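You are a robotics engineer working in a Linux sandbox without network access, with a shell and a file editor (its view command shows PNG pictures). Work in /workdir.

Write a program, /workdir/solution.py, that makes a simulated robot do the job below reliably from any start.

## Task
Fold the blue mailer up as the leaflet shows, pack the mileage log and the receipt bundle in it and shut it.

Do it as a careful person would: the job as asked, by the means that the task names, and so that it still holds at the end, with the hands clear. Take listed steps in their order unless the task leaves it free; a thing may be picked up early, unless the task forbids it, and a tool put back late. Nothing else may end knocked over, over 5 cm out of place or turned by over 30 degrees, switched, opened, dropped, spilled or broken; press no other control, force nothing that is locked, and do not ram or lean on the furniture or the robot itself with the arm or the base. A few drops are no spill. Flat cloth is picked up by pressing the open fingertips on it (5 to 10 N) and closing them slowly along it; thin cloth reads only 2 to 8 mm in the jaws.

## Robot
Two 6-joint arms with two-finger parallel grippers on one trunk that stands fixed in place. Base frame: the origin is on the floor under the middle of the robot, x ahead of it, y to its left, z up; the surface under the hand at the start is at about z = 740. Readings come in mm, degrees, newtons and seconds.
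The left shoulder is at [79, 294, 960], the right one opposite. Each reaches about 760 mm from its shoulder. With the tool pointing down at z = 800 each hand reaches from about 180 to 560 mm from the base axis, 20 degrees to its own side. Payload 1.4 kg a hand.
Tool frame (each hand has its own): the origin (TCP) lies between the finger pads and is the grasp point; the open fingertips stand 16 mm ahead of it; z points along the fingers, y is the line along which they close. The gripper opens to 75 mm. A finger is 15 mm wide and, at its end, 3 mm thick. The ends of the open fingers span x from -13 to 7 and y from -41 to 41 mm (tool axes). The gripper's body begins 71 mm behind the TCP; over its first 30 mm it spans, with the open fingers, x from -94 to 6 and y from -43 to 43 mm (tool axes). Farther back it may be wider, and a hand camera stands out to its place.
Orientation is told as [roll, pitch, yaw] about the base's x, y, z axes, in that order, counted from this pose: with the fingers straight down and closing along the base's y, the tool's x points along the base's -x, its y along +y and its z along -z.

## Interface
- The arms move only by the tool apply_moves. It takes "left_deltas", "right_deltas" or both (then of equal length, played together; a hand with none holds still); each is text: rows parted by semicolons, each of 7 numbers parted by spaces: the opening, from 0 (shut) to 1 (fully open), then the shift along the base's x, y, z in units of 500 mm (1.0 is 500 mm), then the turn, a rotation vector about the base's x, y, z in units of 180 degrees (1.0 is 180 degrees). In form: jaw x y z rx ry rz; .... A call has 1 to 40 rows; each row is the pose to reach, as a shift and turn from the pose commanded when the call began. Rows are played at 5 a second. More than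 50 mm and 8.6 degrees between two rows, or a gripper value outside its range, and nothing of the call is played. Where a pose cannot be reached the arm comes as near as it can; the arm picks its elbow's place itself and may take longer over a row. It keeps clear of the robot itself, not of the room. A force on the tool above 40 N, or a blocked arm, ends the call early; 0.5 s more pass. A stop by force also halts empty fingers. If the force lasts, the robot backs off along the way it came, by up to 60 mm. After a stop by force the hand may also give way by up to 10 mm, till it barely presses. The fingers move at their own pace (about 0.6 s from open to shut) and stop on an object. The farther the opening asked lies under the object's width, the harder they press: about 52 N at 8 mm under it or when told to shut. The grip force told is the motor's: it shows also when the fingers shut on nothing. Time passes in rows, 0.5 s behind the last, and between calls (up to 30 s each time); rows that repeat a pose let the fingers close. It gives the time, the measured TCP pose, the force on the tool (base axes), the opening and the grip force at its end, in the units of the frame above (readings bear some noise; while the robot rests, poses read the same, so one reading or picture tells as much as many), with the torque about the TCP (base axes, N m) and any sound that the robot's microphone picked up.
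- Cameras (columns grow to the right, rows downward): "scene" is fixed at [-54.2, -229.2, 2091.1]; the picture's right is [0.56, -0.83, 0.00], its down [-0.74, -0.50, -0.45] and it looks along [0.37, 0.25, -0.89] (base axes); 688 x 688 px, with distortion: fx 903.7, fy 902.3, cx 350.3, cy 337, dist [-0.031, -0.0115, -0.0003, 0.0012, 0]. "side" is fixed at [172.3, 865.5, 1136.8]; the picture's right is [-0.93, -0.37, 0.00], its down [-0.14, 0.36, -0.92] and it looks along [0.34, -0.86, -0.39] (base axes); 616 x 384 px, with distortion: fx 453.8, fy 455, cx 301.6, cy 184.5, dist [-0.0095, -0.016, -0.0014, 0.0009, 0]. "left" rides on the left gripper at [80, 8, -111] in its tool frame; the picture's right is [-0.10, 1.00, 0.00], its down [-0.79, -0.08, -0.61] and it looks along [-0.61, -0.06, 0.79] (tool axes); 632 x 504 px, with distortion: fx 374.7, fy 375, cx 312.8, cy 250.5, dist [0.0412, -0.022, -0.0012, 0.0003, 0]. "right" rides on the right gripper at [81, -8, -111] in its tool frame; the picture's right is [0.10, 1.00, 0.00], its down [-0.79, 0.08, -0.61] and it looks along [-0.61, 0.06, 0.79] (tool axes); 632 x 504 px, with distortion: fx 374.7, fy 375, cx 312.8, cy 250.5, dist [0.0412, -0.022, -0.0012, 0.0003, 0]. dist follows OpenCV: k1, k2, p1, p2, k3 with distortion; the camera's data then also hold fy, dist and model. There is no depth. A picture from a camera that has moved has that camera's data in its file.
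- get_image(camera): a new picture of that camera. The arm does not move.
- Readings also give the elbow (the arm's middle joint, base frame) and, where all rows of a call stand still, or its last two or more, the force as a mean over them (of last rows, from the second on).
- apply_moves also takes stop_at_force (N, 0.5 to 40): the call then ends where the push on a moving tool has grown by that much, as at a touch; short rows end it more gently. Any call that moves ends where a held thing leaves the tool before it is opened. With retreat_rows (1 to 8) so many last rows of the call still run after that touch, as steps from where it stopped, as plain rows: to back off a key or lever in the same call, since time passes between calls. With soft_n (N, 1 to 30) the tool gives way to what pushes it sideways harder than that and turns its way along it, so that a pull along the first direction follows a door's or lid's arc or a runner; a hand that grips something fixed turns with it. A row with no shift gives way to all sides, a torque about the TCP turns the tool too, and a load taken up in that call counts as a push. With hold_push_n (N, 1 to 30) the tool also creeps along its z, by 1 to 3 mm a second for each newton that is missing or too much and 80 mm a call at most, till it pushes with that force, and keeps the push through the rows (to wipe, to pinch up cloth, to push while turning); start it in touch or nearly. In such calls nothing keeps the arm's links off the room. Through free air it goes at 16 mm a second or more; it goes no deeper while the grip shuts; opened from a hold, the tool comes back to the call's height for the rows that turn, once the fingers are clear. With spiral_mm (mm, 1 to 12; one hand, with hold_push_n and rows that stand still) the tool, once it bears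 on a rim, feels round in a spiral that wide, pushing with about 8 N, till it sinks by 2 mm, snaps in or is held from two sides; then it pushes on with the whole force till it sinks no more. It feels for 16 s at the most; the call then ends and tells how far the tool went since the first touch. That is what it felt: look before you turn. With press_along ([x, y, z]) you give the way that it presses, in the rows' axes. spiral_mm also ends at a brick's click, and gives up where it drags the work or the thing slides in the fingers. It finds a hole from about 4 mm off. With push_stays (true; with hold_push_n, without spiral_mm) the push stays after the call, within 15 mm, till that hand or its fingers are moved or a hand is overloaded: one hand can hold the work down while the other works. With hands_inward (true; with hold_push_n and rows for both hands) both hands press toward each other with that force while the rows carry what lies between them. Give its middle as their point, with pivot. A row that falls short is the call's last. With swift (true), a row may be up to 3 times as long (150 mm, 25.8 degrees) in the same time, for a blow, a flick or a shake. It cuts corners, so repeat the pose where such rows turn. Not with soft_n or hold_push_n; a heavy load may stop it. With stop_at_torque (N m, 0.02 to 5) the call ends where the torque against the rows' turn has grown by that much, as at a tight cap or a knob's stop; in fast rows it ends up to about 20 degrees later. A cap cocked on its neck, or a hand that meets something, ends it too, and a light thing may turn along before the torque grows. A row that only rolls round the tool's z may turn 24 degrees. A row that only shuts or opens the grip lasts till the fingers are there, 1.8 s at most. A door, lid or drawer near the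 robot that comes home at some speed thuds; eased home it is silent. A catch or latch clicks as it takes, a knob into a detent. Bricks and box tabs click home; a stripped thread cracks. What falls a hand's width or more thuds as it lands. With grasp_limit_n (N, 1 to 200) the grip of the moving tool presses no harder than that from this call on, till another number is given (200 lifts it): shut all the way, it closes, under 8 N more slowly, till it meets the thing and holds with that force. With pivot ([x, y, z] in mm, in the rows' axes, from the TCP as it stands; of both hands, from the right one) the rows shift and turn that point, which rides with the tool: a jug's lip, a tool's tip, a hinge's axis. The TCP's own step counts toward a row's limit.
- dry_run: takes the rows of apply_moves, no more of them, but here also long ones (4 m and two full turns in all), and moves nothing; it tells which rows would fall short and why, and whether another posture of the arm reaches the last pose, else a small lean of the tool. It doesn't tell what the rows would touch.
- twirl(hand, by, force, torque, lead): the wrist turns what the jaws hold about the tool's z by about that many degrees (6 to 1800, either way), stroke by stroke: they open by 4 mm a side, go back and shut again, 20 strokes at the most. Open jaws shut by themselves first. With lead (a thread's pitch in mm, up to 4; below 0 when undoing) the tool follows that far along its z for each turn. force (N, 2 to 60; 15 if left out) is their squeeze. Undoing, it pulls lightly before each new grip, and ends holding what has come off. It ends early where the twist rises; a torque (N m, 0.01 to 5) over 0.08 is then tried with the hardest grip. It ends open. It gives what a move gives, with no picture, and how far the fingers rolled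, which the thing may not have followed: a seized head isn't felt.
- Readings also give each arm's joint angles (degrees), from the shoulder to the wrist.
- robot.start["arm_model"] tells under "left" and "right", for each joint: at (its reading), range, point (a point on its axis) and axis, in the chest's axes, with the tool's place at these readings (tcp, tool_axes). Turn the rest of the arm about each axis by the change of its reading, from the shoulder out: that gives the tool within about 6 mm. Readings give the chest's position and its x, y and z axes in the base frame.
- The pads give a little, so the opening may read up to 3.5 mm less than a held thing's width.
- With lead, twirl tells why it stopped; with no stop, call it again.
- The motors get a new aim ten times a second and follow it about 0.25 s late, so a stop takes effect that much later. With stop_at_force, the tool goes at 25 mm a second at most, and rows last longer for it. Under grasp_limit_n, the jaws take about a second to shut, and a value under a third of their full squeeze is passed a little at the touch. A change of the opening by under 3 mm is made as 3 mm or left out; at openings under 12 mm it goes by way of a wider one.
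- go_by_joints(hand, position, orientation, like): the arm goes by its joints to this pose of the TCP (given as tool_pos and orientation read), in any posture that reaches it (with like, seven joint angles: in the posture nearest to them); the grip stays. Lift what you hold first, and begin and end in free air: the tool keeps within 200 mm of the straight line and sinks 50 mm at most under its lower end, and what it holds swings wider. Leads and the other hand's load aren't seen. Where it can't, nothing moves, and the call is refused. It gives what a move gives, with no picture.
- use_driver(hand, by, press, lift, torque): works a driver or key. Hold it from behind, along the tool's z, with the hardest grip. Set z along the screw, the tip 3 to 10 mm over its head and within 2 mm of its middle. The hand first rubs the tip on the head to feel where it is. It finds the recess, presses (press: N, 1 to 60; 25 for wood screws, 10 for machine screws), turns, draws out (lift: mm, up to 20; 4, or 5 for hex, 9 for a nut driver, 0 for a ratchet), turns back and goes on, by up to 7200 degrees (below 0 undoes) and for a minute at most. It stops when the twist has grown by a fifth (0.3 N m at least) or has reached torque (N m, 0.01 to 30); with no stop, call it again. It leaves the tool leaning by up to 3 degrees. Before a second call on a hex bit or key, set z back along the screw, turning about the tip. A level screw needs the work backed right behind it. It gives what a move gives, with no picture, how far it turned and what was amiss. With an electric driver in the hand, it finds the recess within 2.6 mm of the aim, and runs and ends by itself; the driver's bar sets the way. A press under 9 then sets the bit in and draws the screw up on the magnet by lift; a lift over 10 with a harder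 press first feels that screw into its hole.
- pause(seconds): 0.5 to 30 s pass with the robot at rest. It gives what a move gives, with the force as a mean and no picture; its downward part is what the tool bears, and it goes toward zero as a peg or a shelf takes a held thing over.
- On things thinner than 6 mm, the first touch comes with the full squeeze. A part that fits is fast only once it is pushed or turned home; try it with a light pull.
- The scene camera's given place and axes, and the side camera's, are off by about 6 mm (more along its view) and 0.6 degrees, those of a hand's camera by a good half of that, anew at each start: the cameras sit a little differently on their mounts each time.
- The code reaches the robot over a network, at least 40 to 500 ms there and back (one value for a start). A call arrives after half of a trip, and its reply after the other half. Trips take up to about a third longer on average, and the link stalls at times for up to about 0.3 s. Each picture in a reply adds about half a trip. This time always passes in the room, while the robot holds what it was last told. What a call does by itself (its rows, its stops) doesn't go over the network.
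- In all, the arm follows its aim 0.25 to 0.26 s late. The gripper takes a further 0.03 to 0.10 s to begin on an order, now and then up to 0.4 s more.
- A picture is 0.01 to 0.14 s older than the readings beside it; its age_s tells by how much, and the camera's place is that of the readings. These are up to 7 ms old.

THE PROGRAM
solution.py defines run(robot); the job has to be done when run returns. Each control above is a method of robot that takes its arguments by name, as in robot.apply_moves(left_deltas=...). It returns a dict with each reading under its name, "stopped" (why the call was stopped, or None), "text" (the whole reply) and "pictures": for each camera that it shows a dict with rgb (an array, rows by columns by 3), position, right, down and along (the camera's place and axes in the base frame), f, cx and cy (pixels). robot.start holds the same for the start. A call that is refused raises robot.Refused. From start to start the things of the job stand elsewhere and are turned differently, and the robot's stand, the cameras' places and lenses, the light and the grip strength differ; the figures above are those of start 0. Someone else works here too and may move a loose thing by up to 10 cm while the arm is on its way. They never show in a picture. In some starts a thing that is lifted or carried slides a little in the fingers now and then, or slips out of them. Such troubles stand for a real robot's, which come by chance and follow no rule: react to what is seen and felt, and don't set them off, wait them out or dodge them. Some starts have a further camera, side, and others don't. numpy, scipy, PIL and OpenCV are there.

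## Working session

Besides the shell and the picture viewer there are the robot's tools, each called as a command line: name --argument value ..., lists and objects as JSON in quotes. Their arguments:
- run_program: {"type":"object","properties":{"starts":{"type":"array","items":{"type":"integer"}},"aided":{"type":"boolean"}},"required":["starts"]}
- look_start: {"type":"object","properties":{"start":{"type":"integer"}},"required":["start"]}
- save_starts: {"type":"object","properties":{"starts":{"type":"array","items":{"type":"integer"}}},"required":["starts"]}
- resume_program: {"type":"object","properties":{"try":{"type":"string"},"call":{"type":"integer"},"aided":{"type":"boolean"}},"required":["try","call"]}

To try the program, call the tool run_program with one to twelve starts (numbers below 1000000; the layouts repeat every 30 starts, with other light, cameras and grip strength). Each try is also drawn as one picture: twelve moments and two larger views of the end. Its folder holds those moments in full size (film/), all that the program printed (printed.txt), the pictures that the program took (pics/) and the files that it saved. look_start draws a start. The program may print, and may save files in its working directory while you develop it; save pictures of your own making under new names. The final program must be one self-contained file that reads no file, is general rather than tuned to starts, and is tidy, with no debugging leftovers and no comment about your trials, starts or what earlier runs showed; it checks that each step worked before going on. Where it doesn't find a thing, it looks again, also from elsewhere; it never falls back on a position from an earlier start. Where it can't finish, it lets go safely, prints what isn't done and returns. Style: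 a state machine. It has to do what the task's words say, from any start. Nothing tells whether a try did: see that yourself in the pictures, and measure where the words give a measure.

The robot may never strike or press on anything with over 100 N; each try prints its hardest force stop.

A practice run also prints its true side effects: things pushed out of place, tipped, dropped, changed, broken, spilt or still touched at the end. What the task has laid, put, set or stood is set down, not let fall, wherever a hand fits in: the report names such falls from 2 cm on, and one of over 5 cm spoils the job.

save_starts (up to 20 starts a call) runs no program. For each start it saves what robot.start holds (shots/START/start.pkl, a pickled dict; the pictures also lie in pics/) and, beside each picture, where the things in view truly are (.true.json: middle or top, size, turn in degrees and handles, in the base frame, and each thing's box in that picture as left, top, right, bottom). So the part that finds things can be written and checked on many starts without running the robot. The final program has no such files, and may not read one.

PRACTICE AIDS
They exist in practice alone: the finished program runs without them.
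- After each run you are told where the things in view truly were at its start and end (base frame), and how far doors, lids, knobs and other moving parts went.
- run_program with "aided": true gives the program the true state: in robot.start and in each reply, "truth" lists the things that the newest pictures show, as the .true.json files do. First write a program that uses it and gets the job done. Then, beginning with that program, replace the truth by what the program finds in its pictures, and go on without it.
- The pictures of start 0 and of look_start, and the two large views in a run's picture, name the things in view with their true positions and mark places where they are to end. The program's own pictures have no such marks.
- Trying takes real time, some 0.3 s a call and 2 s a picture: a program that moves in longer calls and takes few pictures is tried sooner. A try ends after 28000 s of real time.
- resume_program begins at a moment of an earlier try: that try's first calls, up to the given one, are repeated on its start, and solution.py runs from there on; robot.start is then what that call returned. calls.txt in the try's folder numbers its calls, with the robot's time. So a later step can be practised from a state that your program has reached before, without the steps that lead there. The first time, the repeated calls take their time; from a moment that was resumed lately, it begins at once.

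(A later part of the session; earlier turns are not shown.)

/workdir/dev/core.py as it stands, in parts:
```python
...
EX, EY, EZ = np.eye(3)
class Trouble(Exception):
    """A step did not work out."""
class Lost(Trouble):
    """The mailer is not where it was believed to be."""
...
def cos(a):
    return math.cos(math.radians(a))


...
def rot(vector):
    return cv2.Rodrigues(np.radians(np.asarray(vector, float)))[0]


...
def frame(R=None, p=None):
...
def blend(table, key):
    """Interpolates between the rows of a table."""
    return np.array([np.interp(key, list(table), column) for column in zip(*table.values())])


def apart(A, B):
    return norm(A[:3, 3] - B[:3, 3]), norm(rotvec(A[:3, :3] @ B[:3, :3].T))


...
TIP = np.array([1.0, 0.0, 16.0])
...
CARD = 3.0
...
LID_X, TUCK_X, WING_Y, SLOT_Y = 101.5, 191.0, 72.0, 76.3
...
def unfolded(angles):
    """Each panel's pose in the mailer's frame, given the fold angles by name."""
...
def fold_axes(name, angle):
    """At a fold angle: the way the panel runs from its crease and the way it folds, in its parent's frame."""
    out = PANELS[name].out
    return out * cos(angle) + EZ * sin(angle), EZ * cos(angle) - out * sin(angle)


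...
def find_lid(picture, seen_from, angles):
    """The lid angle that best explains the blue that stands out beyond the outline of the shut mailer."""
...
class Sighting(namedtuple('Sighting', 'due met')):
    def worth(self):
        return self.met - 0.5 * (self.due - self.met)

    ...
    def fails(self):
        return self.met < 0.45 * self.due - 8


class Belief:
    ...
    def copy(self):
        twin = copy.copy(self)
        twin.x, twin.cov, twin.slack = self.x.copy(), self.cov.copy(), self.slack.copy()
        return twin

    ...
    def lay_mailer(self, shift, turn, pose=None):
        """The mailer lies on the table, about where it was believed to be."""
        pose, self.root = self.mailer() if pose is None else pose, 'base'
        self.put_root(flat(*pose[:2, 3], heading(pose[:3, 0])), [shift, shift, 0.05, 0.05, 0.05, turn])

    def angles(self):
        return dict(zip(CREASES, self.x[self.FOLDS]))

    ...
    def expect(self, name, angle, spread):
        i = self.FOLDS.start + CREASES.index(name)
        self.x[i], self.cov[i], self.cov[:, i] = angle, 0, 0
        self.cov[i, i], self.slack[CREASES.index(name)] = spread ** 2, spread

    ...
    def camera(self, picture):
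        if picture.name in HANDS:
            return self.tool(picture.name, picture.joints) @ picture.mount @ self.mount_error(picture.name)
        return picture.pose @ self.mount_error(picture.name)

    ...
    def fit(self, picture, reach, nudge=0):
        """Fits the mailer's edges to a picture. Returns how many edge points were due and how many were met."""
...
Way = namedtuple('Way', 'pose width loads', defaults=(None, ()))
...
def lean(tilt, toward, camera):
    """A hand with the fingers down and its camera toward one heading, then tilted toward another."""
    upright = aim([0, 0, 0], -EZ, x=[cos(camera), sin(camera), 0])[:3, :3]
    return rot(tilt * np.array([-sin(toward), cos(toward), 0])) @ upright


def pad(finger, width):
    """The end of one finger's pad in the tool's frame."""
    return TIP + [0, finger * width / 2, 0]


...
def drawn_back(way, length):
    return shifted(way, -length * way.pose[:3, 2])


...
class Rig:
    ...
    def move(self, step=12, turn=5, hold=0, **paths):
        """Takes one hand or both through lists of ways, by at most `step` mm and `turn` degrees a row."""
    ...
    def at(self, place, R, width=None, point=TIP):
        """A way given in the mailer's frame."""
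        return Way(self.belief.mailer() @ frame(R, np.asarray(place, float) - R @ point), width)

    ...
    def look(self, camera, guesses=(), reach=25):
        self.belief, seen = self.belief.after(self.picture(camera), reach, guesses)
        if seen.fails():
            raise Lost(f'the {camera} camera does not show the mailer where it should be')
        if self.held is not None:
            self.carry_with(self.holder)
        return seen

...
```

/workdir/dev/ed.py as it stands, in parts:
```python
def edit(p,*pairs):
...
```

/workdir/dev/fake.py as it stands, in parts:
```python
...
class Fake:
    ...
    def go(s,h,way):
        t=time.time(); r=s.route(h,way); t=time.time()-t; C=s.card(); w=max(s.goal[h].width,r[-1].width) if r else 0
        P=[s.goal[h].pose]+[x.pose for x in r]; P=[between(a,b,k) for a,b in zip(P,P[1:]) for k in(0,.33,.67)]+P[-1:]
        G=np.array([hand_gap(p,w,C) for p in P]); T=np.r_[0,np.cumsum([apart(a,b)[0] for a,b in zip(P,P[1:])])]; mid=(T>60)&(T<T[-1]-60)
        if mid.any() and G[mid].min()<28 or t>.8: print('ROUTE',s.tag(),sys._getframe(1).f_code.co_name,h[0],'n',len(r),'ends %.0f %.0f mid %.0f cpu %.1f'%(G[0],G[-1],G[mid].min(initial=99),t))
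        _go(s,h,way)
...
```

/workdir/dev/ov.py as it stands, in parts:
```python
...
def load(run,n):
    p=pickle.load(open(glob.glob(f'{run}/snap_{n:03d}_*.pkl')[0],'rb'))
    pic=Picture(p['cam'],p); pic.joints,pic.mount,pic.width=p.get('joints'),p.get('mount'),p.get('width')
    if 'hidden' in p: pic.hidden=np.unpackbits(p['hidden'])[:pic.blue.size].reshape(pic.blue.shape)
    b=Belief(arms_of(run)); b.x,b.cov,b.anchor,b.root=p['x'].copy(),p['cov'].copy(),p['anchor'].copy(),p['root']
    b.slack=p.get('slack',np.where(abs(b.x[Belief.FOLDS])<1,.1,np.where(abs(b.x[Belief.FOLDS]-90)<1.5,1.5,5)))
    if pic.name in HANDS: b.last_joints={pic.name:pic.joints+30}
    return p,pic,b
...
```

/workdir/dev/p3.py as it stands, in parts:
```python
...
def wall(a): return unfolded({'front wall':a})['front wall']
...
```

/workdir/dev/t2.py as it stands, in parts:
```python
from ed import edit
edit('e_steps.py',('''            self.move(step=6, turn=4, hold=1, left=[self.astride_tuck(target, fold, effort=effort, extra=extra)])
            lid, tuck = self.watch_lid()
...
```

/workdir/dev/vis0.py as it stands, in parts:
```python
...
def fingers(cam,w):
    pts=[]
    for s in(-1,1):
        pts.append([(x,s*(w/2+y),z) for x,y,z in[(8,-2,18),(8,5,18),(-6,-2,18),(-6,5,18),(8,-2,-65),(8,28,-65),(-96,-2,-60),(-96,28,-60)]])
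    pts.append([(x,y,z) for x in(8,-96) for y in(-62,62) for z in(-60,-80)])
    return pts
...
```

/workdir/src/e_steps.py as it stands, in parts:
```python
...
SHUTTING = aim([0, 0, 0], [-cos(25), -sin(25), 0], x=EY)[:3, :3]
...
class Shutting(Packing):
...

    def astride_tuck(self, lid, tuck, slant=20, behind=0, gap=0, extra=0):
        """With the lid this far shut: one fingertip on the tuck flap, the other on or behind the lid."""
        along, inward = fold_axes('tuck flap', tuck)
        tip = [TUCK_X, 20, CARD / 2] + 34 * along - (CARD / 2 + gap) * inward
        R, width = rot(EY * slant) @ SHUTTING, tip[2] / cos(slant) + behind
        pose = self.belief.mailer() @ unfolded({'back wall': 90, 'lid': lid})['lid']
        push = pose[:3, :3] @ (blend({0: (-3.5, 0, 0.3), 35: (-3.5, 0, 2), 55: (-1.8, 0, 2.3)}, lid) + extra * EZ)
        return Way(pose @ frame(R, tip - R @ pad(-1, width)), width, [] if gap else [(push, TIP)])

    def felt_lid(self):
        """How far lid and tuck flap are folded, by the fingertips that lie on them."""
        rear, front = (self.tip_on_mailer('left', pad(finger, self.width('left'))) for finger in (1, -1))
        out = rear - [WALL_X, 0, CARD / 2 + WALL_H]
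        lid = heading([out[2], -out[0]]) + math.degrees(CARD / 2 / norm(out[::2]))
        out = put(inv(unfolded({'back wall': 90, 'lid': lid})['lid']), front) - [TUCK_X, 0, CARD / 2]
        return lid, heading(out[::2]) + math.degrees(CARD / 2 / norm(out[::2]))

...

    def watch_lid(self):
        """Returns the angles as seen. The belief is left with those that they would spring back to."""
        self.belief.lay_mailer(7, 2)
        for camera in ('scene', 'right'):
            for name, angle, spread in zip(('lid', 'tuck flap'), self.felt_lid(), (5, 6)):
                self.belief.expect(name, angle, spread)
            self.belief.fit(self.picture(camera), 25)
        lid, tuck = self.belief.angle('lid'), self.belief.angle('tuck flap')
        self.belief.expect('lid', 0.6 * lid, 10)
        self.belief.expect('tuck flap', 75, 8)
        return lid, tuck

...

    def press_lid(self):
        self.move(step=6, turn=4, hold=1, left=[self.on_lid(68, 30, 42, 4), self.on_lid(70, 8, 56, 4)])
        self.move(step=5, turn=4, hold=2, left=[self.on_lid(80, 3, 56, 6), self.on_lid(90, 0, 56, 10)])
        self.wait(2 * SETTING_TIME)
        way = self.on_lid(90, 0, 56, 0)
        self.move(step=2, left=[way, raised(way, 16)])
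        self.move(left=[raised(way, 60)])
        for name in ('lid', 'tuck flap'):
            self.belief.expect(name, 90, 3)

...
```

resume_program --try "142_start52" --call 269 --aided true

```text
start 52: the program ran to its end; ended at 615 s after 25 calls; force stops 0; side effects: records box lid is still touched; records box left dust is still touched; picture: runs/146_start52/film.png
truly, at the start (base frame, mm): blue mailer middle [277.0, 63.0, 741.0], turned -90.0 degrees; mileage log middle [375.0, -273.0, 752.0], turned 90.0 degrees; blue mailer inside top [281.0, 63.0, 743.0], turned -90.0 degrees; receipt bundle middle [475.0, -280.0, 752.0], turned 81.0 degrees; blue mailer front wall middle [203.0, 64.0, 741.0], turned to 0.0 degrees (shut 90.0, open 0.0); blue mailer back wall middle [351.0, 63.0, 741.0], turned to -0.0 degrees (shut 90.0, open 0.0); blue mailer right outer wall middle [276.0, -48.0, 741.0], turned to -0.0 degrees (shut 90.0, open 0.0); blue mailer right front ear middle [203.0, -36.0, 741.0], turned to -0.0 degrees (shut 90.0, open 0.0); blue mailer right back ear middle [348.0, -37.0, 741.0], turned to 0.0 degrees (shut 90.0, open 0.0); blue mailer left outer wall middle [277.0, 174.0, 741.0], turned to -0.0 degrees (shut 90.0, open 0.0); blue mailer right wall top middle [276.0, -79.0, 741.0], turned to -0.0 degrees (shut 90.0, open 0.0); blue mailer left front ear middle [205.0, 164.0, 741.0], turned to -0.0 degrees (shut 90.0, open 0.0); blue mailer left back ear middle [350.0, 163.0, 741.0], turned to 0.0 degrees (shut 90.0, open 0.0); blue mailer lid middle [423.0, 62.0, 741.0], turned to -0.0 degrees (shut 90.0, open 0.0); blue mailer left wall top middle [277.0, 205.0, 741.0], turned to -0.0 degrees (shut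 90.0, open 0.0); blue mailer right inner wall middle [275.0, -109.0, 741.0], turned to -0.0 degrees (shut 90.0, open 0.0)
truly, at the end (base frame, mm): blue mailer middle [352.0, 126.0, 742.0], turned -95.0 degrees; mileage log middle [363.0, 119.0, 751.0], turned 85.0 degrees; blue mailer inside top [356.0, 126.0, 743.0], turned -95.0 degrees; receipt bundle middle [354.0, 119.0, 767.0], turned -94.0 degrees; blue mailer left lid wing middle [409.0, 213.0, 841.0], turned to 0.4 degrees (shut 90.0, open 0.0); blue mailer lid middle [401.0, 122.0, 841.0], turned to -1.8 degrees (shut 90.0, open 0.0); blue mailer left wall top middle [359.0, 206.0, 797.0], turned to 93.1 degrees (shut 90.0, open 0.0); blue mailer tuck flap middle [381.0, 124.0, 896.0], turned to 69.3 degrees (shut 90.0, open 0.0); blue mailer left back ear middle [386.0, 204.0, 768.0], turned to 89.4 degrees (shut 90.0, open 0.0); blue mailer left inner wall middle [359.0, 202.0, 770.0], turned to 86.2 degrees (shut 90.0, open 0.0); blue mailer left outer wall middle [359.0, 210.0, 769.0], turned to 89.5 degrees (shut 90.0, open 0.0); blue mailer back wall middle [398.0, 122.0, 769.0], turned to 89.5 degrees (shut 90.0, open 0.0); blue mailer left front ear middle [333.0, 209.0, 768.0], turned to 89.4 degrees (shut 90.0, open 0.0); blue mailer right lid wing middle [374.0, 51.0, 842.0], turned to 85.8 degrees (shut 90.0, open 0.0); blue mailer front wall middle [305.0, 131.0, 769.0], turned to 89.5 degrees (shut 90.0, open 0.0); blue mailer right wall top middle [345.0, 47.0, 796.0], turned to 94.6 degrees (shut 90.0, open 0.0)
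truly, parts that move: blue mailer front wall turns from 90 (shut) to 0 (open) degrees: 0 at the start, 0 to 89.5 on the way, 89.5 at the end; blue mailer back wall turns from 90 (shut) to 0 (open) degrees: -0 at the start, -0 to 89.5 on the way, 89.5 at the end; blue mailer right outer wall turns from 90 (shut) to 0 (open) degrees: -0 at the start, -0 to 89.5 on the way, 89.5 at the end; blue mailer right front ear turns from 90 (shut) to 0 (open) degrees: -0 at the start, -0 to -0 on the way, -0 at the end; blue mailer right back ear turns from 90 (shut) to 0 (open) degrees: 0 at the start, 0 to 89.4 on the way, 89.4 at the end; blue mailer left outer wall turns from 90 (shut) to 0 (open) degrees: -0 at the start, -0 to 89.5 on the way, 89.5 at the end; blue mailer right wall top turns from 90 (shut) to 0 (open) degrees: -0 at the start, -0 to 94.6 on the way, 94.6 at the end; blue mailer left front ear turns from 90 (shut) to 0 (open) degrees: -0 at the start, -0 to 89.4 on the way, 89.4 at the end
```

```bash
cd /workdir; ./last 1 | cut -c1-120
```

```text
== 146_start52
push 82 F 8.3 felt 98 lever 46 true tf 109 lid -1 believed lid -0 w 48.1 box [349.0, 127.0, 742.0] tilt 1
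   >> 605.2 ['stopped in row 4 (right hand): LEFT']
push 112 F 5.1 felt 122 lever 46 true tf 120 lid -2 believed lid -0 w 44.9 box [352.0, 126.0, 742.0] tilt 0
[tuck] t=614 box [352, 126, 742] -5 tilt 0 fw=90 bw=90 l=-2 tf=69 lfe=89 lbe=89 low=90 lwt=93 liw=86 rlw=86 rwt=95
```

```bash
cd /workdir/dev; python3 - <<'E'
from ed import edit
edit('e_steps.py',
(("    def astride_tuck(self","    def felt_lid"),'''    def astride_tuck(self, lid, tuck, slant=20, behind=0, gap=0, lever=34, extra=(0, 0, 0)):
        """With the lid this far shut: one fingertip on the tuck flap, the other on or behind the lid."""
        along, inward = fold_axes('tuck flap', tuck)
        tip = [TUCK_X, 20, CARD / 2] + lever * along - (CARD / 2 + gap) * inward
        R, width = rot(EY * slant) @ SHUTTING, tip[2] / cos(slant) + behind
        mailer, pose = self.belief.mailer(), unfolded({'back wall': 90, 'lid': lid})['lid']
        push = pose[:3, :3] @ blend({0: (-3.5, 0, 0.3), 35: (-3.5, 0, 2), 55: (-1.8, 0, 2.3)}, lid) + extra
        return Way(mailer @ pose @ frame(R, tip - R @ pad(-1, width)), width, [] if gap else [(mailer[:3, :3] @ push, TIP)])

'''),
(("    def watch_lid(self","    def press_lid"),'''    def fit_lid(self, pictures, guesses):
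        """The mailer slides easily, so each guess at lid and tuck flap is tried at several places."""
        before, fits = self.belief, []
        for slide, guess in itertools.product((0, -14, 14, 36), guesses):
            self.belief, seen = before.copy(), np.zeros(2)
            self.belief.lay_mailer(7, 2, before.mailer() @ frame(p=slide * EX))
            for picture in pictures:
                for name, angle, spread in zip(('lid', 'tuck flap'), guess or self.felt_lid(), (5, 6)):
                    self.belief.expect(name, angle, spread)
                seen += self.belief.fit(picture, 25)
            fits.append((Sighting(*seen).worth() - 4 * bool(slide), Sighting(*seen), self.belief))
        _, seen, self.belief = max(fits, key=lambda fit: fit[0])
        if seen.fails():
            self.belief = before
            raise Lost('the cameras do not show the lid where it should be')

    def watch_lid(self):
        """Returns the angles as seen. The belief is left with those that they would spring back to."""
        self.fit_lid([self.picture('scene'), self.picture('right')], [None])
        lid, tuck = self.belief.angle('lid'), self.belief.angle('tuck flap')
        self.belief.expect('lid', 0.6 * lid, 10)
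        self.belief.expect('tuck flap', 72, 8)
        return lid, tuck

    def view_lid(self):
        """How far the lid is shut, as seen from the side, past the shut fingers."""
        self.go_any('right', [self.at([x, -190, 154], lean(40, toward, toward), 0)
                              for x, toward in ((-68, -66), (-110, -90), (-150, -112))])
        pictures = [self.picture('scene'), self.picture('right')]
        self.fit_lid(pictures, [(90, 88), (72, 100), (52, 55), (35, 70), (15, 70)])
        if self.belief.angle('lid') > 65:
            lid = find_lid(pictures[1], inv(self.belief.camera(pictures[1])) @ self.belief.mailer(), self.belief.angles())
            self.belief.expect('lid', lid, 3)
        return self.belief.angle('lid')

    def enter_tuck(self):
        """Turns the lid down with the tuck flap held just so far in that it passes the front wall."""
        self.go('right', self.at([-65, -175, 70], lean(30, -105, -105), 60))
        self.look('right')
        self.go('left', drawn_back(self.astride_tuck(self.belief.angle('lid'), self.belief.angle('tuck flap'), 8, 14), 35))
        self.look('left')
        lid, tuck = self.belief.angle('lid'), self.belief.angle('tuck flap')
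        self.move(step=8, left=[self.astride_tuck(lid, tuck, 8, 14, 4), self.astride_tuck(lid + 3, 85, 16, 10, 0.1)])
        start, target, fold, lever, extra, squeezed = self.belief.mailer(), max(lid + 3, 10), 122, 34, np.zeros(3), False
        for _ in range(16):
            # Till the lid leans, it is turned by a push down on the flap alone: a pull would drag the mailer along.
            way = (self.astride_tuck(target, fold, lever=lever, extra=extra) if squeezed
                   else self.astride_tuck(target, max(100, tuck), behind=7, extra=extra))
            before = self.belief.mailer()
            self.move(step=6, turn=4, hold=1, left=[way])
            lid, tuck = self.watch_lid()
            if lid > 50 and tuck < 100 or apart(self.belief.mailer(), start)[0] > 80:
                break
            if lid > 64:
                return
            slid = (inv(before) @ self.belief.mailer())[0, 3]
            extra = np.clip(extra + [-slid / 8, 0, (lid - target) / 12], [-2, 0, -3], [2, 0, 1.5])
            if not squeezed:
                squeezed = lid > 17
                target = lid if squeezed else lid + 8
            else:
                fold += 0.8 * max(0, 119 - tuck)
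                lever = min(lever + 0.4 * max(0, tuck - 128), 44)
                if lid < 30 or tuck > 112:
                    target = min(target + 9, lid + 12, 66)
        raise Trouble('the lid does not come down')

'''))
E
python3 mk.py; grep -n "def look\|def measure\|watch_lid\|view_lid\|def fit" fake.py; python3 fake.py 3 2>&1 | tail -3
cat > t6.py <<'E'
# offline: view_lid on recorded end pictures
from ov import *
class G(Shutting):
    def __init__(s,b,pics): s.belief=b; s.pics=pics
    def go_any(s,*a): pass
    def picture(s,c): return s.pics[c]
for run in sorted(glob.glob('/workdir/runs/142_*')+glob.glob('/workdir/runs/14[45]_*')):
    ns=sorted(int(f[-13:-10]) for f in glob.glob(run+'/snap_*_right.pkl')); o=''
    for n in ns:
        if n<85: continue
        p,pic,b=load(run,n)
        if p['tag'] or pic.width>5 or not glob.glob(f'{run}/snap_{n+1:03d}_scene*'): continue
        q,sc,_=load(run,n+1)
        if not q['tag']: continue
        g=G(b,{'right':pic,'scene':sc}); b.last_joints={'right':pic.joints+5}
        try: l=g.view_lid(); o+=' | %.0f/%.0f'%(l,g.belief.angle('tuck flap'))
        except Lost: o+=' | lost'
        o+=' true %.0f/%.0f'%(q['truth']['lid']['now'],q['truth']['tuck flap']['now'])
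    print(run[-11:],o)
E
time python3 t6.py
```

```text
shut t=770 gap 555
The mailer is folded, packed and shut.
cpu 7.3
142_start33  | 90/88 true 92/88Traceback (most recent call last):
  File "/workdir/dev/t6.py", line 11, in <module>
    p,pic,b=load(run,n)
            ~~~~^^^^^^^
  File "/workdir/dev/ov.py", line 12, in load
    if pic.name in HANDS: b.last_joints={pic.name:pic.joints+30}
                                                  ~~~~~~~~~~^~~
TypeError: unsupported operand type(s) for +: 'NoneType' and 'int'

real	0m4.447s
user	0m4.599s
sys	0m0.044s
```

```bash
cd /workdir; ls; ls dev; cat dev/exp.py; cat dev/t6.py; cat dev/t4.py
```

```text
dev
last
lg
ll
pics
runs
shots
solution.py
src
start0
__pycache__
allfake.sh
avg.py
body.py
cal22.pkl
calfit.py
calfit2.py
calre.py
clear.py
core.py
core086.py
core111.py
core118.py
dbg.py
design.py
dv.py
e1.py
e_steps_136.py
e_steps_141.py
ed.py
ev1.py
ev2.py
ev3.py
exp.py
exp_right.py
expo.pkl
fa.py
fake.py
fitk.py
ho2.py
ho3.py
inhand.py
it1.py
it2.py
it3.py
it4.py
itemcases.pkl
items.py
lagfit.py
lagfit2.py
lagfit3.py
lay.py
ld1.py
ld2.py
ld3.py
ld4.py
ld5.py
ld6.py
lib.py
lid1.py
lid2.py
logcases.pkl
logrect.py
lr2.py
lr3.py
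lr4.py
mk.py
o1.py
o2.py
o3.py
o4.py
o5.py
o6.py
o7.py
o8.py
opt.py
ov.py
p1.py
p2.py
p3.py
p4.py
pk1.py
pk2.py
pp.py
pr.py
q1.py
rect.py
sc2.py
sc3.py
sc4.py
scan.sh
sheet.py
src_086
src_093
src_104
src_110
src_111
src_118
src_122
src_142
stub.py
t1.py
t10.py
t11.py
t12.py
t13.py
t14.py
t15.py
t16.py
t2.py
t3.py
t4.py
t5.py
t6.py
t9.py
tips.py
top.py
top2.py
tray.py
vis0.py
which
zoom.py
from pr import *
def run(robot):
    g=load(robot,'142_'); g.until='tuck'
    pf=g.push_flap
    def f(hand,name,angle,behind,force):
        pf(hand,name,angle,behind,force)
        if name!='tuck flap': return
        if angle<70: return
        g.peek('right'); T=g.spy.truth; t=g.fingertip(hand,name)
        print(f"push {angle:.0f} F {force:.1f} felt {heading(t):.0f} lever {norm(t):.0f} true tf {T['tuck flap']['now']:.0f} lid {T['lid']['now']:.0f} believed lid {g.belief.angle('lid'):.0f} w {g.width(hand)} box {T['blue mailer']['centre']} tilt {T['blue mailer']['tilt']}")
    g.push_flap=f
    g.run(g.work)
# offline: view_lid on recorded end pictures
from ov import *
class G(Shutting):
    def __init__(s,b,pics): s.belief=b; s.pics=pics
    def go_any(s,*a): pass
    def picture(s,c): return s.pics[c]
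for run in sorted(glob.glob('/workdir/runs/142_*')+glob.glob('/workdir/runs/14[45]_*')):
    ns=sorted(int(f[-13:-10]) for f in glob.glob(run+'/snap_*_right.pkl')); o=''
    for n in ns:
        if n<85: continue
        p,pic,b=load(run,n)
        if p['tag'] or pic.width>5 or not glob.glob(f'{run}/snap_{n+1:03d}_scene*'): continue
        q,sc,_=load(run,n+1)
        if not q['tag']: continue
        g=G(b,{'right':pic,'scene':sc}); b.last_joints={'right':pic.joints+5}
        try: l=g.view_lid(); o+=' | %.0f/%.0f'%(l,g.belief.angle('tuck flap'))
        except Lost: o+=' | lost'
        o+=' true %.0f/%.0f'%(q['truth']['lid']['now'],q['truth']['tuck flap']['now'])
    print(run[-11:],o)
import sys,re,glob
for pat in sys.argv[1:]:
  for d in sorted(glob.glob(f'/workdir/runs/{pat}*')):
    L=open(d+'/log.txt').read().split('\n'); o=''; x0=None
    for l in L:
        m=re.match(r'\[(tuck|lwing)\].*?( l=(-?\d+))? tf=(\d+)',l)
        if m and m[1]=='tuck': o+=f'free {m[4]} '
        m=re.match(r'\s+watch seen (-?\d+)/(-?\d+) true (-?\d+)/(-?\d+) \[.*?\] \[\s*(\d+)\.',l)
        if m:
            x0=x0 or int(m[5]); o+=f'{m[3]}/{m[4]}'+(f'({m[1]}/{m[2]})' if abs(int(m[1])-int(m[3]))>7 or abs(int(m[2])-int(m[4]))>12 else '')+(f'{int(m[5])-x0:+d}' if abs(int(m[5])-x0)>2 else '')+' '; x0=int(m[5])
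        if l.startswith('!! shut'): o+='!! '
        m=re.match(r'\[shut\].* l=(\d+)',l)
        if m: o+='END '+m[1]
    print(d.split('/')[-1].replace('start',''),o)
```

```bash
cd /workdir; grep -n "class Shutting" src/e_steps.py; awk '/class Shutting/,0' src/e_steps.py
```

```text
710:class Shutting(Packing):
class Shutting(Packing):
    def round_crease(self, name, angle, behind):
        """One fingertip on a flap of the lid at a fold angle, the other so far behind the lid."""
        R, spot, lever = LID_FOLDS[name]
        along, inward = fold_axes(name, angle)
        tip = spot + lever * along - CARD / 2 * inward
        width = max(tip[2] + behind, 6)
        return Way(self.lid() @ frame(R, tip - R @ pad(np.sign(R[2, 1]), width)), width)

    def fingertip(self, hand, name):
        """The pushing finger's tip from a flap's crease: along the flat flap and off it."""
        R, spot, _ = LID_FOLDS[name]
        tip = put(inv(self.lid()) @ self.tool(hand), pad(np.sign(R[2, 1]), self.width(hand))) - spot
        return np.array([tip @ PANELS[name].out, tip[2]])

    def push_flap(self, hand, name, angle, behind, force):
        """The force lags the aim: ahead of the flap it would make the fingertip slide toward the crease."""
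        way = self.round_crease(name, angle, behind)
        finger = pad(np.sign(LID_FOLDS[name][0][2, 1]), way.width)
        push = self.lid()[:3, :3] @ (force * fold_axes(name, angle - 15)[1] * [1, 1, behind > 0])
        bracing = self.goal[self.holder]
        reaction = (push * [-1, -1, 0], put(inv(bracing.pose) @ way.pose, finger))
        self.move(step=12, hold=1, **{hand: [way._replace(loads=[(push, finger)])],
                                      self.holder: [bracing._replace(loads=[*bracing.loads[:1], reaction])]})

    def push_round(self, hand, name, most):
        """Pushes a flap round, step by step as it follows. Returns the force that this takes."""
        self.go(hand, drawn_back(self.round_crease(name, -25, 0), 50))
        self.look(hand)
        self.push_flap(hand, name, -25, 0, 0)
        angle, lever, extra = 0, LID_FOLDS[name][2], 0
        for _ in range(16):
            target = min(angle + 22, most + 12)
            force = crease_moment(name, 90) / np.clip(lever, 26, 45) + extra
            self.push_flap(hand, name, target, 14, force)
            angle, lever = heading(self.fingertip(hand, name)), norm(self.fingertip(hand, name))
            extra = np.clip(extra + (target - angle) / 22, -1.5, 2)
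            self.belief.expect(name, 0.6 * angle, 8)
            if angle > most:
                return force
        raise Trouble(f'the {name} does not fold')

    def fold_wing(self, hand):
        """A wing has to stay square to the lid: it is squeezed toward the lid and springs back."""
        name = hand + ' lid wing'
        force = self.push_round(hand, name, 120)
        self.push_flap(hand, name, 138, 6, force)
        self.push_flap(hand, name, 150, 0, force)
        self.grip(hand, CARD - 0.47 * self.fingertip(hand, name)[0])
        self.wait(SETTING_TIME)
        self.push_flap(hand, name, 130, 5, force / 2)
        self.push_flap(hand, name, 85, 10, 0)
        self.move(step=10, **{hand: [drawn_back(self.goal[hand], 50)]})
        self.belief.expect(name, 91, 5)
        self.measure(hand, name, 72, 50, 10)
        return self.belief.angle(name) > 78

    def fold_tuck(self):
        """The tuck flap has to stay bent to be led in, and springy to keep the lid shut."""
        self.push_round('right', 'tuck flap', 100)
        self.wait(SETTING_TIME - 2)
        wide = self.round_crease('tuck flap', 90, -8)._replace(width=FULL_WIDTH)
        self.move(hold=2, left=[self.goal['left']._replace(loads=self.goal['left'].loads[:1])], right=[wide])
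        self.move(step=10, right=[drawn_back(wide, 70)])
        self.belief.expect('tuck flap', 65, 8)
        self.measure('right', 'tuck flap', 45, 30, 10)
        return self.belief.angle('tuck flap') > 55

    def astride_tuck(self, lid, tuck, slant=20, behind=0, gap=0, lever=34, extra=(0, 0, 0)):
        """With the lid this far shut: one fingertip on the tuck flap, the other on or behind the lid."""
        along, inward = fold_axes('tuck flap', tuck)
        tip = [TUCK_X, 20, CARD / 2] + lever * along - (CARD / 2 + gap) * inward
        R, width = rot(EY * slant) @ SHUTTING, tip[2] / cos(slant) + behind
        mailer, pose = self.belief.mailer(), unfolded({'back wall': 90, 'lid': lid})['lid']
        push = pose[:3, :3] @ blend({0: (-3.5, 0, 0.3), 35: (-3.5, 0, 2), 55: (-1.8, 0, 2.3)}, lid) + extra
        return Way(mailer @ pose @ frame(R, tip - R @ pad(-1, width)), width, [] if gap else [(mailer[:3, :3] @ push, TIP)])

    def felt_lid(self):
        """How far lid and tuck flap are folded, by the fingertips that lie on them."""
        rear, front = (self.tip_on_mailer('left', pad(finger, self.width('left'))) for finger in (1, -1))
        out = rear - [WALL_X, 0, CARD / 2 + WALL_H]
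        lid = heading([out[2], -out[0]]) + math.degrees(CARD / 2 / norm(out[::2]))
        out = put(inv(unfolded({'back wall': 90, 'lid': lid})['lid']), front) - [TUCK_X, 0, CARD / 2]
        return lid, heading(out[::2]) + math.degrees(CARD / 2 / norm(out[::2]))

    def on_lid(self, lid, tilt, width, force):
        """The rear fingertip on the lid."""
        R = rot(EY * (lid - tilt)) @ SHUTTING
        pose = unfolded({'back wall': 90, 'lid': lid})['lid'] @ frame(R, [LID_X + 60, 20, 0] - R @ pad(1, width))
        return pressing(Way(self.belief.mailer() @ pose, width), -force * EZ)

    def fit_lid(self, pictures, guesses):
        """The mailer slides easily, so each guess at lid and tuck flap is tried at several places."""
        before, fits = self.belief, []
        for slide, guess in itertools.product((0, -14, 14, 36), guesses):
            self.belief, seen = before.copy(), np.zeros(2)
            self.belief.lay_mailer(7, 2, before.mailer() @ frame(p=slide * EX))
            for picture in pictures:
                for name, angle, spread in zip(('lid', 'tuck flap'), guess or self.felt_lid(), (5, 6)):
                    self.belief.expect(name, angle, spread)
                seen += self.belief.fit(picture, 25)
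            fits.append((Sighting(*seen).worth() - 4 * bool(slide), Sighting(*seen), self.belief))
        _, seen, self.belief = max(fits, key=lambda fit: fit[0])
        if seen.fails():
            self.belief = before
            raise Lost('the cameras do not show the lid where it should be')

    def watch_lid(self):
        """Returns the angles as seen. The belief is left with those that they would spring back to."""
        self.fit_lid([self.picture('scene'), self.picture('right')], [None])
        lid, tuck = self.belief.angle('lid'), self.belief.angle('tuck flap')
        self.belief.expect('lid', 0.6 * lid, 10)
        self.belief.expect('tuck flap', 72, 8)
        return lid, tuck

    def view_lid(self):
        """How far the lid is shut, as seen from the side, past the shut fingers."""
        self.go_any('right', [self.at([x, -190, 154], lean(40, toward, toward), 0)
                              for x, toward in ((-68, -66), (-110, -90), (-150, -112))])
        pictures = [self.picture('scene'), self.picture('right')]
        self.fit_lid(pictures, [(90, 88), (72, 100), (52, 55), (35, 70), (15, 70)])
        if self.belief.angle('lid') > 65:
            lid = find_lid(pictures[1], inv(self.belief.camera(pictures[1])) @ self.belief.mailer(), self.belief.angles())
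            self.belief.expect('lid', lid, 3)
        return self.belief.angle('lid')

    def enter_tuck(self):
        """Turns the lid down with the tuck flap held just so far in that it passes the front wall."""
        self.go('right', self.at([-65, -175, 70], lean(30, -105, -105), 60))
        self.look('right')
        self.go('left', drawn_back(self.astride_tuck(self.belief.angle('lid'), self.belief.angle('tuck flap'), 8, 14), 35))
        self.look('left')
        lid, tuck = self.belief.angle('lid'), self.belief.angle('tuck flap')
        self.move(step=8, left=[self.astride_tuck(lid, tuck, 8, 14, 4), self.astride_tuck(lid + 3, 85, 16, 10, 0.1)])
        start, target, fold, lever, extra, squeezed = self.belief.mailer(), max(lid + 3, 10), 122, 34, np.zeros(3), False
        for _ in range(16):
            # Till the lid leans, it is turned by a push down on the flap alone: a pull would drag the mailer along.
            way = (self.astride_tuck(target, fold, lever=lever, extra=extra) if squeezed
                   else self.astride_tuck(target, max(100, tuck), behind=7, extra=extra))
            before = self.belief.mailer()
            self.move(step=6, turn=4, hold=1, left=[way])
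            lid, tuck = self.watch_lid()
            if lid > 50 and tuck < 100 or apart(self.belief.mailer(), start)[0] > 80:
                break
            if lid > 64:
                return
            slid = (inv(before) @ self.belief.mailer())[0, 3]
            extra = np.clip(extra + [-slid / 8, 0, (lid - target) / 12], [-2, 0, -3], [2, 0, 1.5])
            if not squeezed:
                squeezed = lid > 17
                target = lid if squeezed else lid + 8
            else:
                fold += 0.8 * max(0, 119 - tuck)
                lever = min(lever + 0.4 * max(0, tuck - 128), 44)
                if lid < 30 or tuck > 112:
                    target = min(target + 9, lid + 12, 66)
        raise Trouble('the lid does not come down')

    def press_lid(self):
        self.move(step=6, turn=4, hold=1, left=[self.on_lid(68, 30, 42, 4), self.on_lid(70, 8, 56, 4)])
        self.move(step=5, turn=4, hold=2, left=[self.on_lid(80, 3, 56, 6), self.on_lid(90, 0, 56, 10)])
        self.wait(2 * SETTING_TIME)
        way = self.on_lid(90, 0, 56, 0)
        self.move(step=2, left=[way, raised(way, 16)])
        self.move(left=[raised(way, 60)])
        for name in ('lid', 'tuck flap'):
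            self.belief.expect(name, 90, 3)

    def shut_lid(self):
        """A lid that stays more than two thirds shut has its tuck flap inside, and needs only pressing."""
        if self.belief.angle('lid') < 8 or self.view_lid() < 62:
            self.enter_tuck()
        else:
            self.go('left', raised(self.on_lid(68, 30, 42, 0), 30))
        self.press_lid()
        self.park('left')
        shut = self.view_lid() > 85
        self.park('right')
        return shut
```

```bash
cd /workdir/dev; cat ov.py | head -40; python3 - <<'E'
s=open('t6.py').read()
s=s.replace("        p,pic,b=load(run,n)\n","        try: p,pic,b=load(run,n)\n        except Exception: continue\n")
s=s.replace("        q,sc,_=load(run,n+1)\n","        try: q,sc,_=load(run,n+1)\n        except Exception: continue\n")
open('t6.py','w').write(s)
E
time python3 t6.py
```

```text
"""overlay of the stored belief, refitted, on snaps: ov.py run n1 n2 ..."""
import sys,glob,pickle,cv2,numpy as np,os
from core import *
def arms_of(run):
    N=int(run.split('start')[-1]); st=pickle.load(open(sorted(glob.glob(run+'/state_*.pkl') or glob.glob(f'/workdir/runs/*start{N}/state_*.pkl'))[0],'rb'))[0]; return st['arms']
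def load(run,n):
    p=pickle.load(open(glob.glob(f'{run}/snap_{n:03d}_*.pkl')[0],'rb'))
    pic=Picture(p['cam'],p); pic.joints,pic.mount,pic.width=p.get('joints'),p.get('mount'),p.get('width')
    if 'hidden' in p: pic.hidden=np.unpackbits(p['hidden'])[:pic.blue.size].reshape(pic.blue.shape)
    b=Belief(arms_of(run)); b.x,b.cov,b.anchor,b.root=p['x'].copy(),p['cov'].copy(),p['anchor'].copy(),p['root']
    b.slack=p.get('slack',np.where(abs(b.x[Belief.FOLDS])<1,.1,np.where(abs(b.x[Belief.FOLDS]-90)<1.5,1.5,5)))
    if pic.name in HANDS: b.last_joints={pic.name:pic.joints+30}
    return p,pic,b
def draw(pic,b,tag=''):
    e,_=b.edges(pic,b.camera(pic),b.mailer(),b.angles())
    im=np.ascontiguousarray(pic.rgb[...,::-1]); im=(255*(im/255.)**.8).astype(np.uint8); im[pic.hidden>0]=im[pic.hidden>0]*.6+[0,0,60]
    if len(e.panel):
        off,found=find_edges(pic.blue,e.pixels,e.normals,np.full(len(e.panel),4.))
        for u,ok in zip(e.pixels,found&(abs(off)<2)): cv2.circle(im,tuple(u.round().astype(int)),2,(0,255,0) if ok else (0,0,255),-1)
    if pic.name in HANDS: im=np.ascontiguousarray(im[::-1,::-1])
    else:
        u=pic.project(put(inv(b.camera(pic)),b.mailer()[:3,3])); k=2.2
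        im=cv2.warpAffine(im,np.array([[k,0,316-k*u[0]],[0,k,252-k*u[1]]]),(632,504),flags=cv2.INTER_CUBIC)
    cv2.putText(im,tag,(4,18),0,.55,(0,0,0),3);cv2.putText(im,tag,(4,18),0,.55,(0,255,255),1); return im
def show(ims,cols=3,w=520):
    ims=[cv2.resize(i,(w,int(w*.8)),interpolation=cv2.INTER_AREA) for i in ims]; cols=min(cols,len(ims))
    while len(ims)%cols: ims.append(ims[0]*0)
    cv2.imwrite('/workdir/pics/v.png',np.vstack([np.hstack(ims[i:i+cols]) for i in range(0,len(ims),cols)]))
def rdir(r): return sorted(glob.glob('/workdir/runs/'+r+'*'))[-1]
if __name__=='__main__':
    ims=[]
    for a in sys.argv[1:]:
        if ':' in a: r,a=a.split(':'); run=rdir(r)
        p,pic,b=load(run,int(a)); b,(d,m)=b.after(pic,25); ims.append(draw(pic,b,f'{a} {p["cam"]} {m}/{d} {p["tag"]}'))
    show(ims)
142_start33  | 90/88 true 92/88
142_start35  | 54/46 true 53/46 | lost true 53/46 | lost true 53/47
142_start39  | 90/100 true 92/88
142_start45  | 90/100 true 92/88
142_start47  | 90/88 true 92/88
142_start48  | 90/100 true 92/88
142_start49  | 90/100 true 92/88
142_start50  | 90/88 true 92/88
142_start51  | 90/100 true 92/88
142_start52  | 51/45 true 50/43
142_start53  | 90/100 true 92/88
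142_start54  | 90/88 true 92/88
144_start52  | lost true 16/75 | 54/66 true 54/68 | 56/57 true 54/67 | 56/63 true 54/68 | 40/70 true 42/85
145_start35  | 36/75 true 36/74 | 36/76 true 36/74
real	0m42.917s
user	0m42.764s
sys	0m0.213s
```

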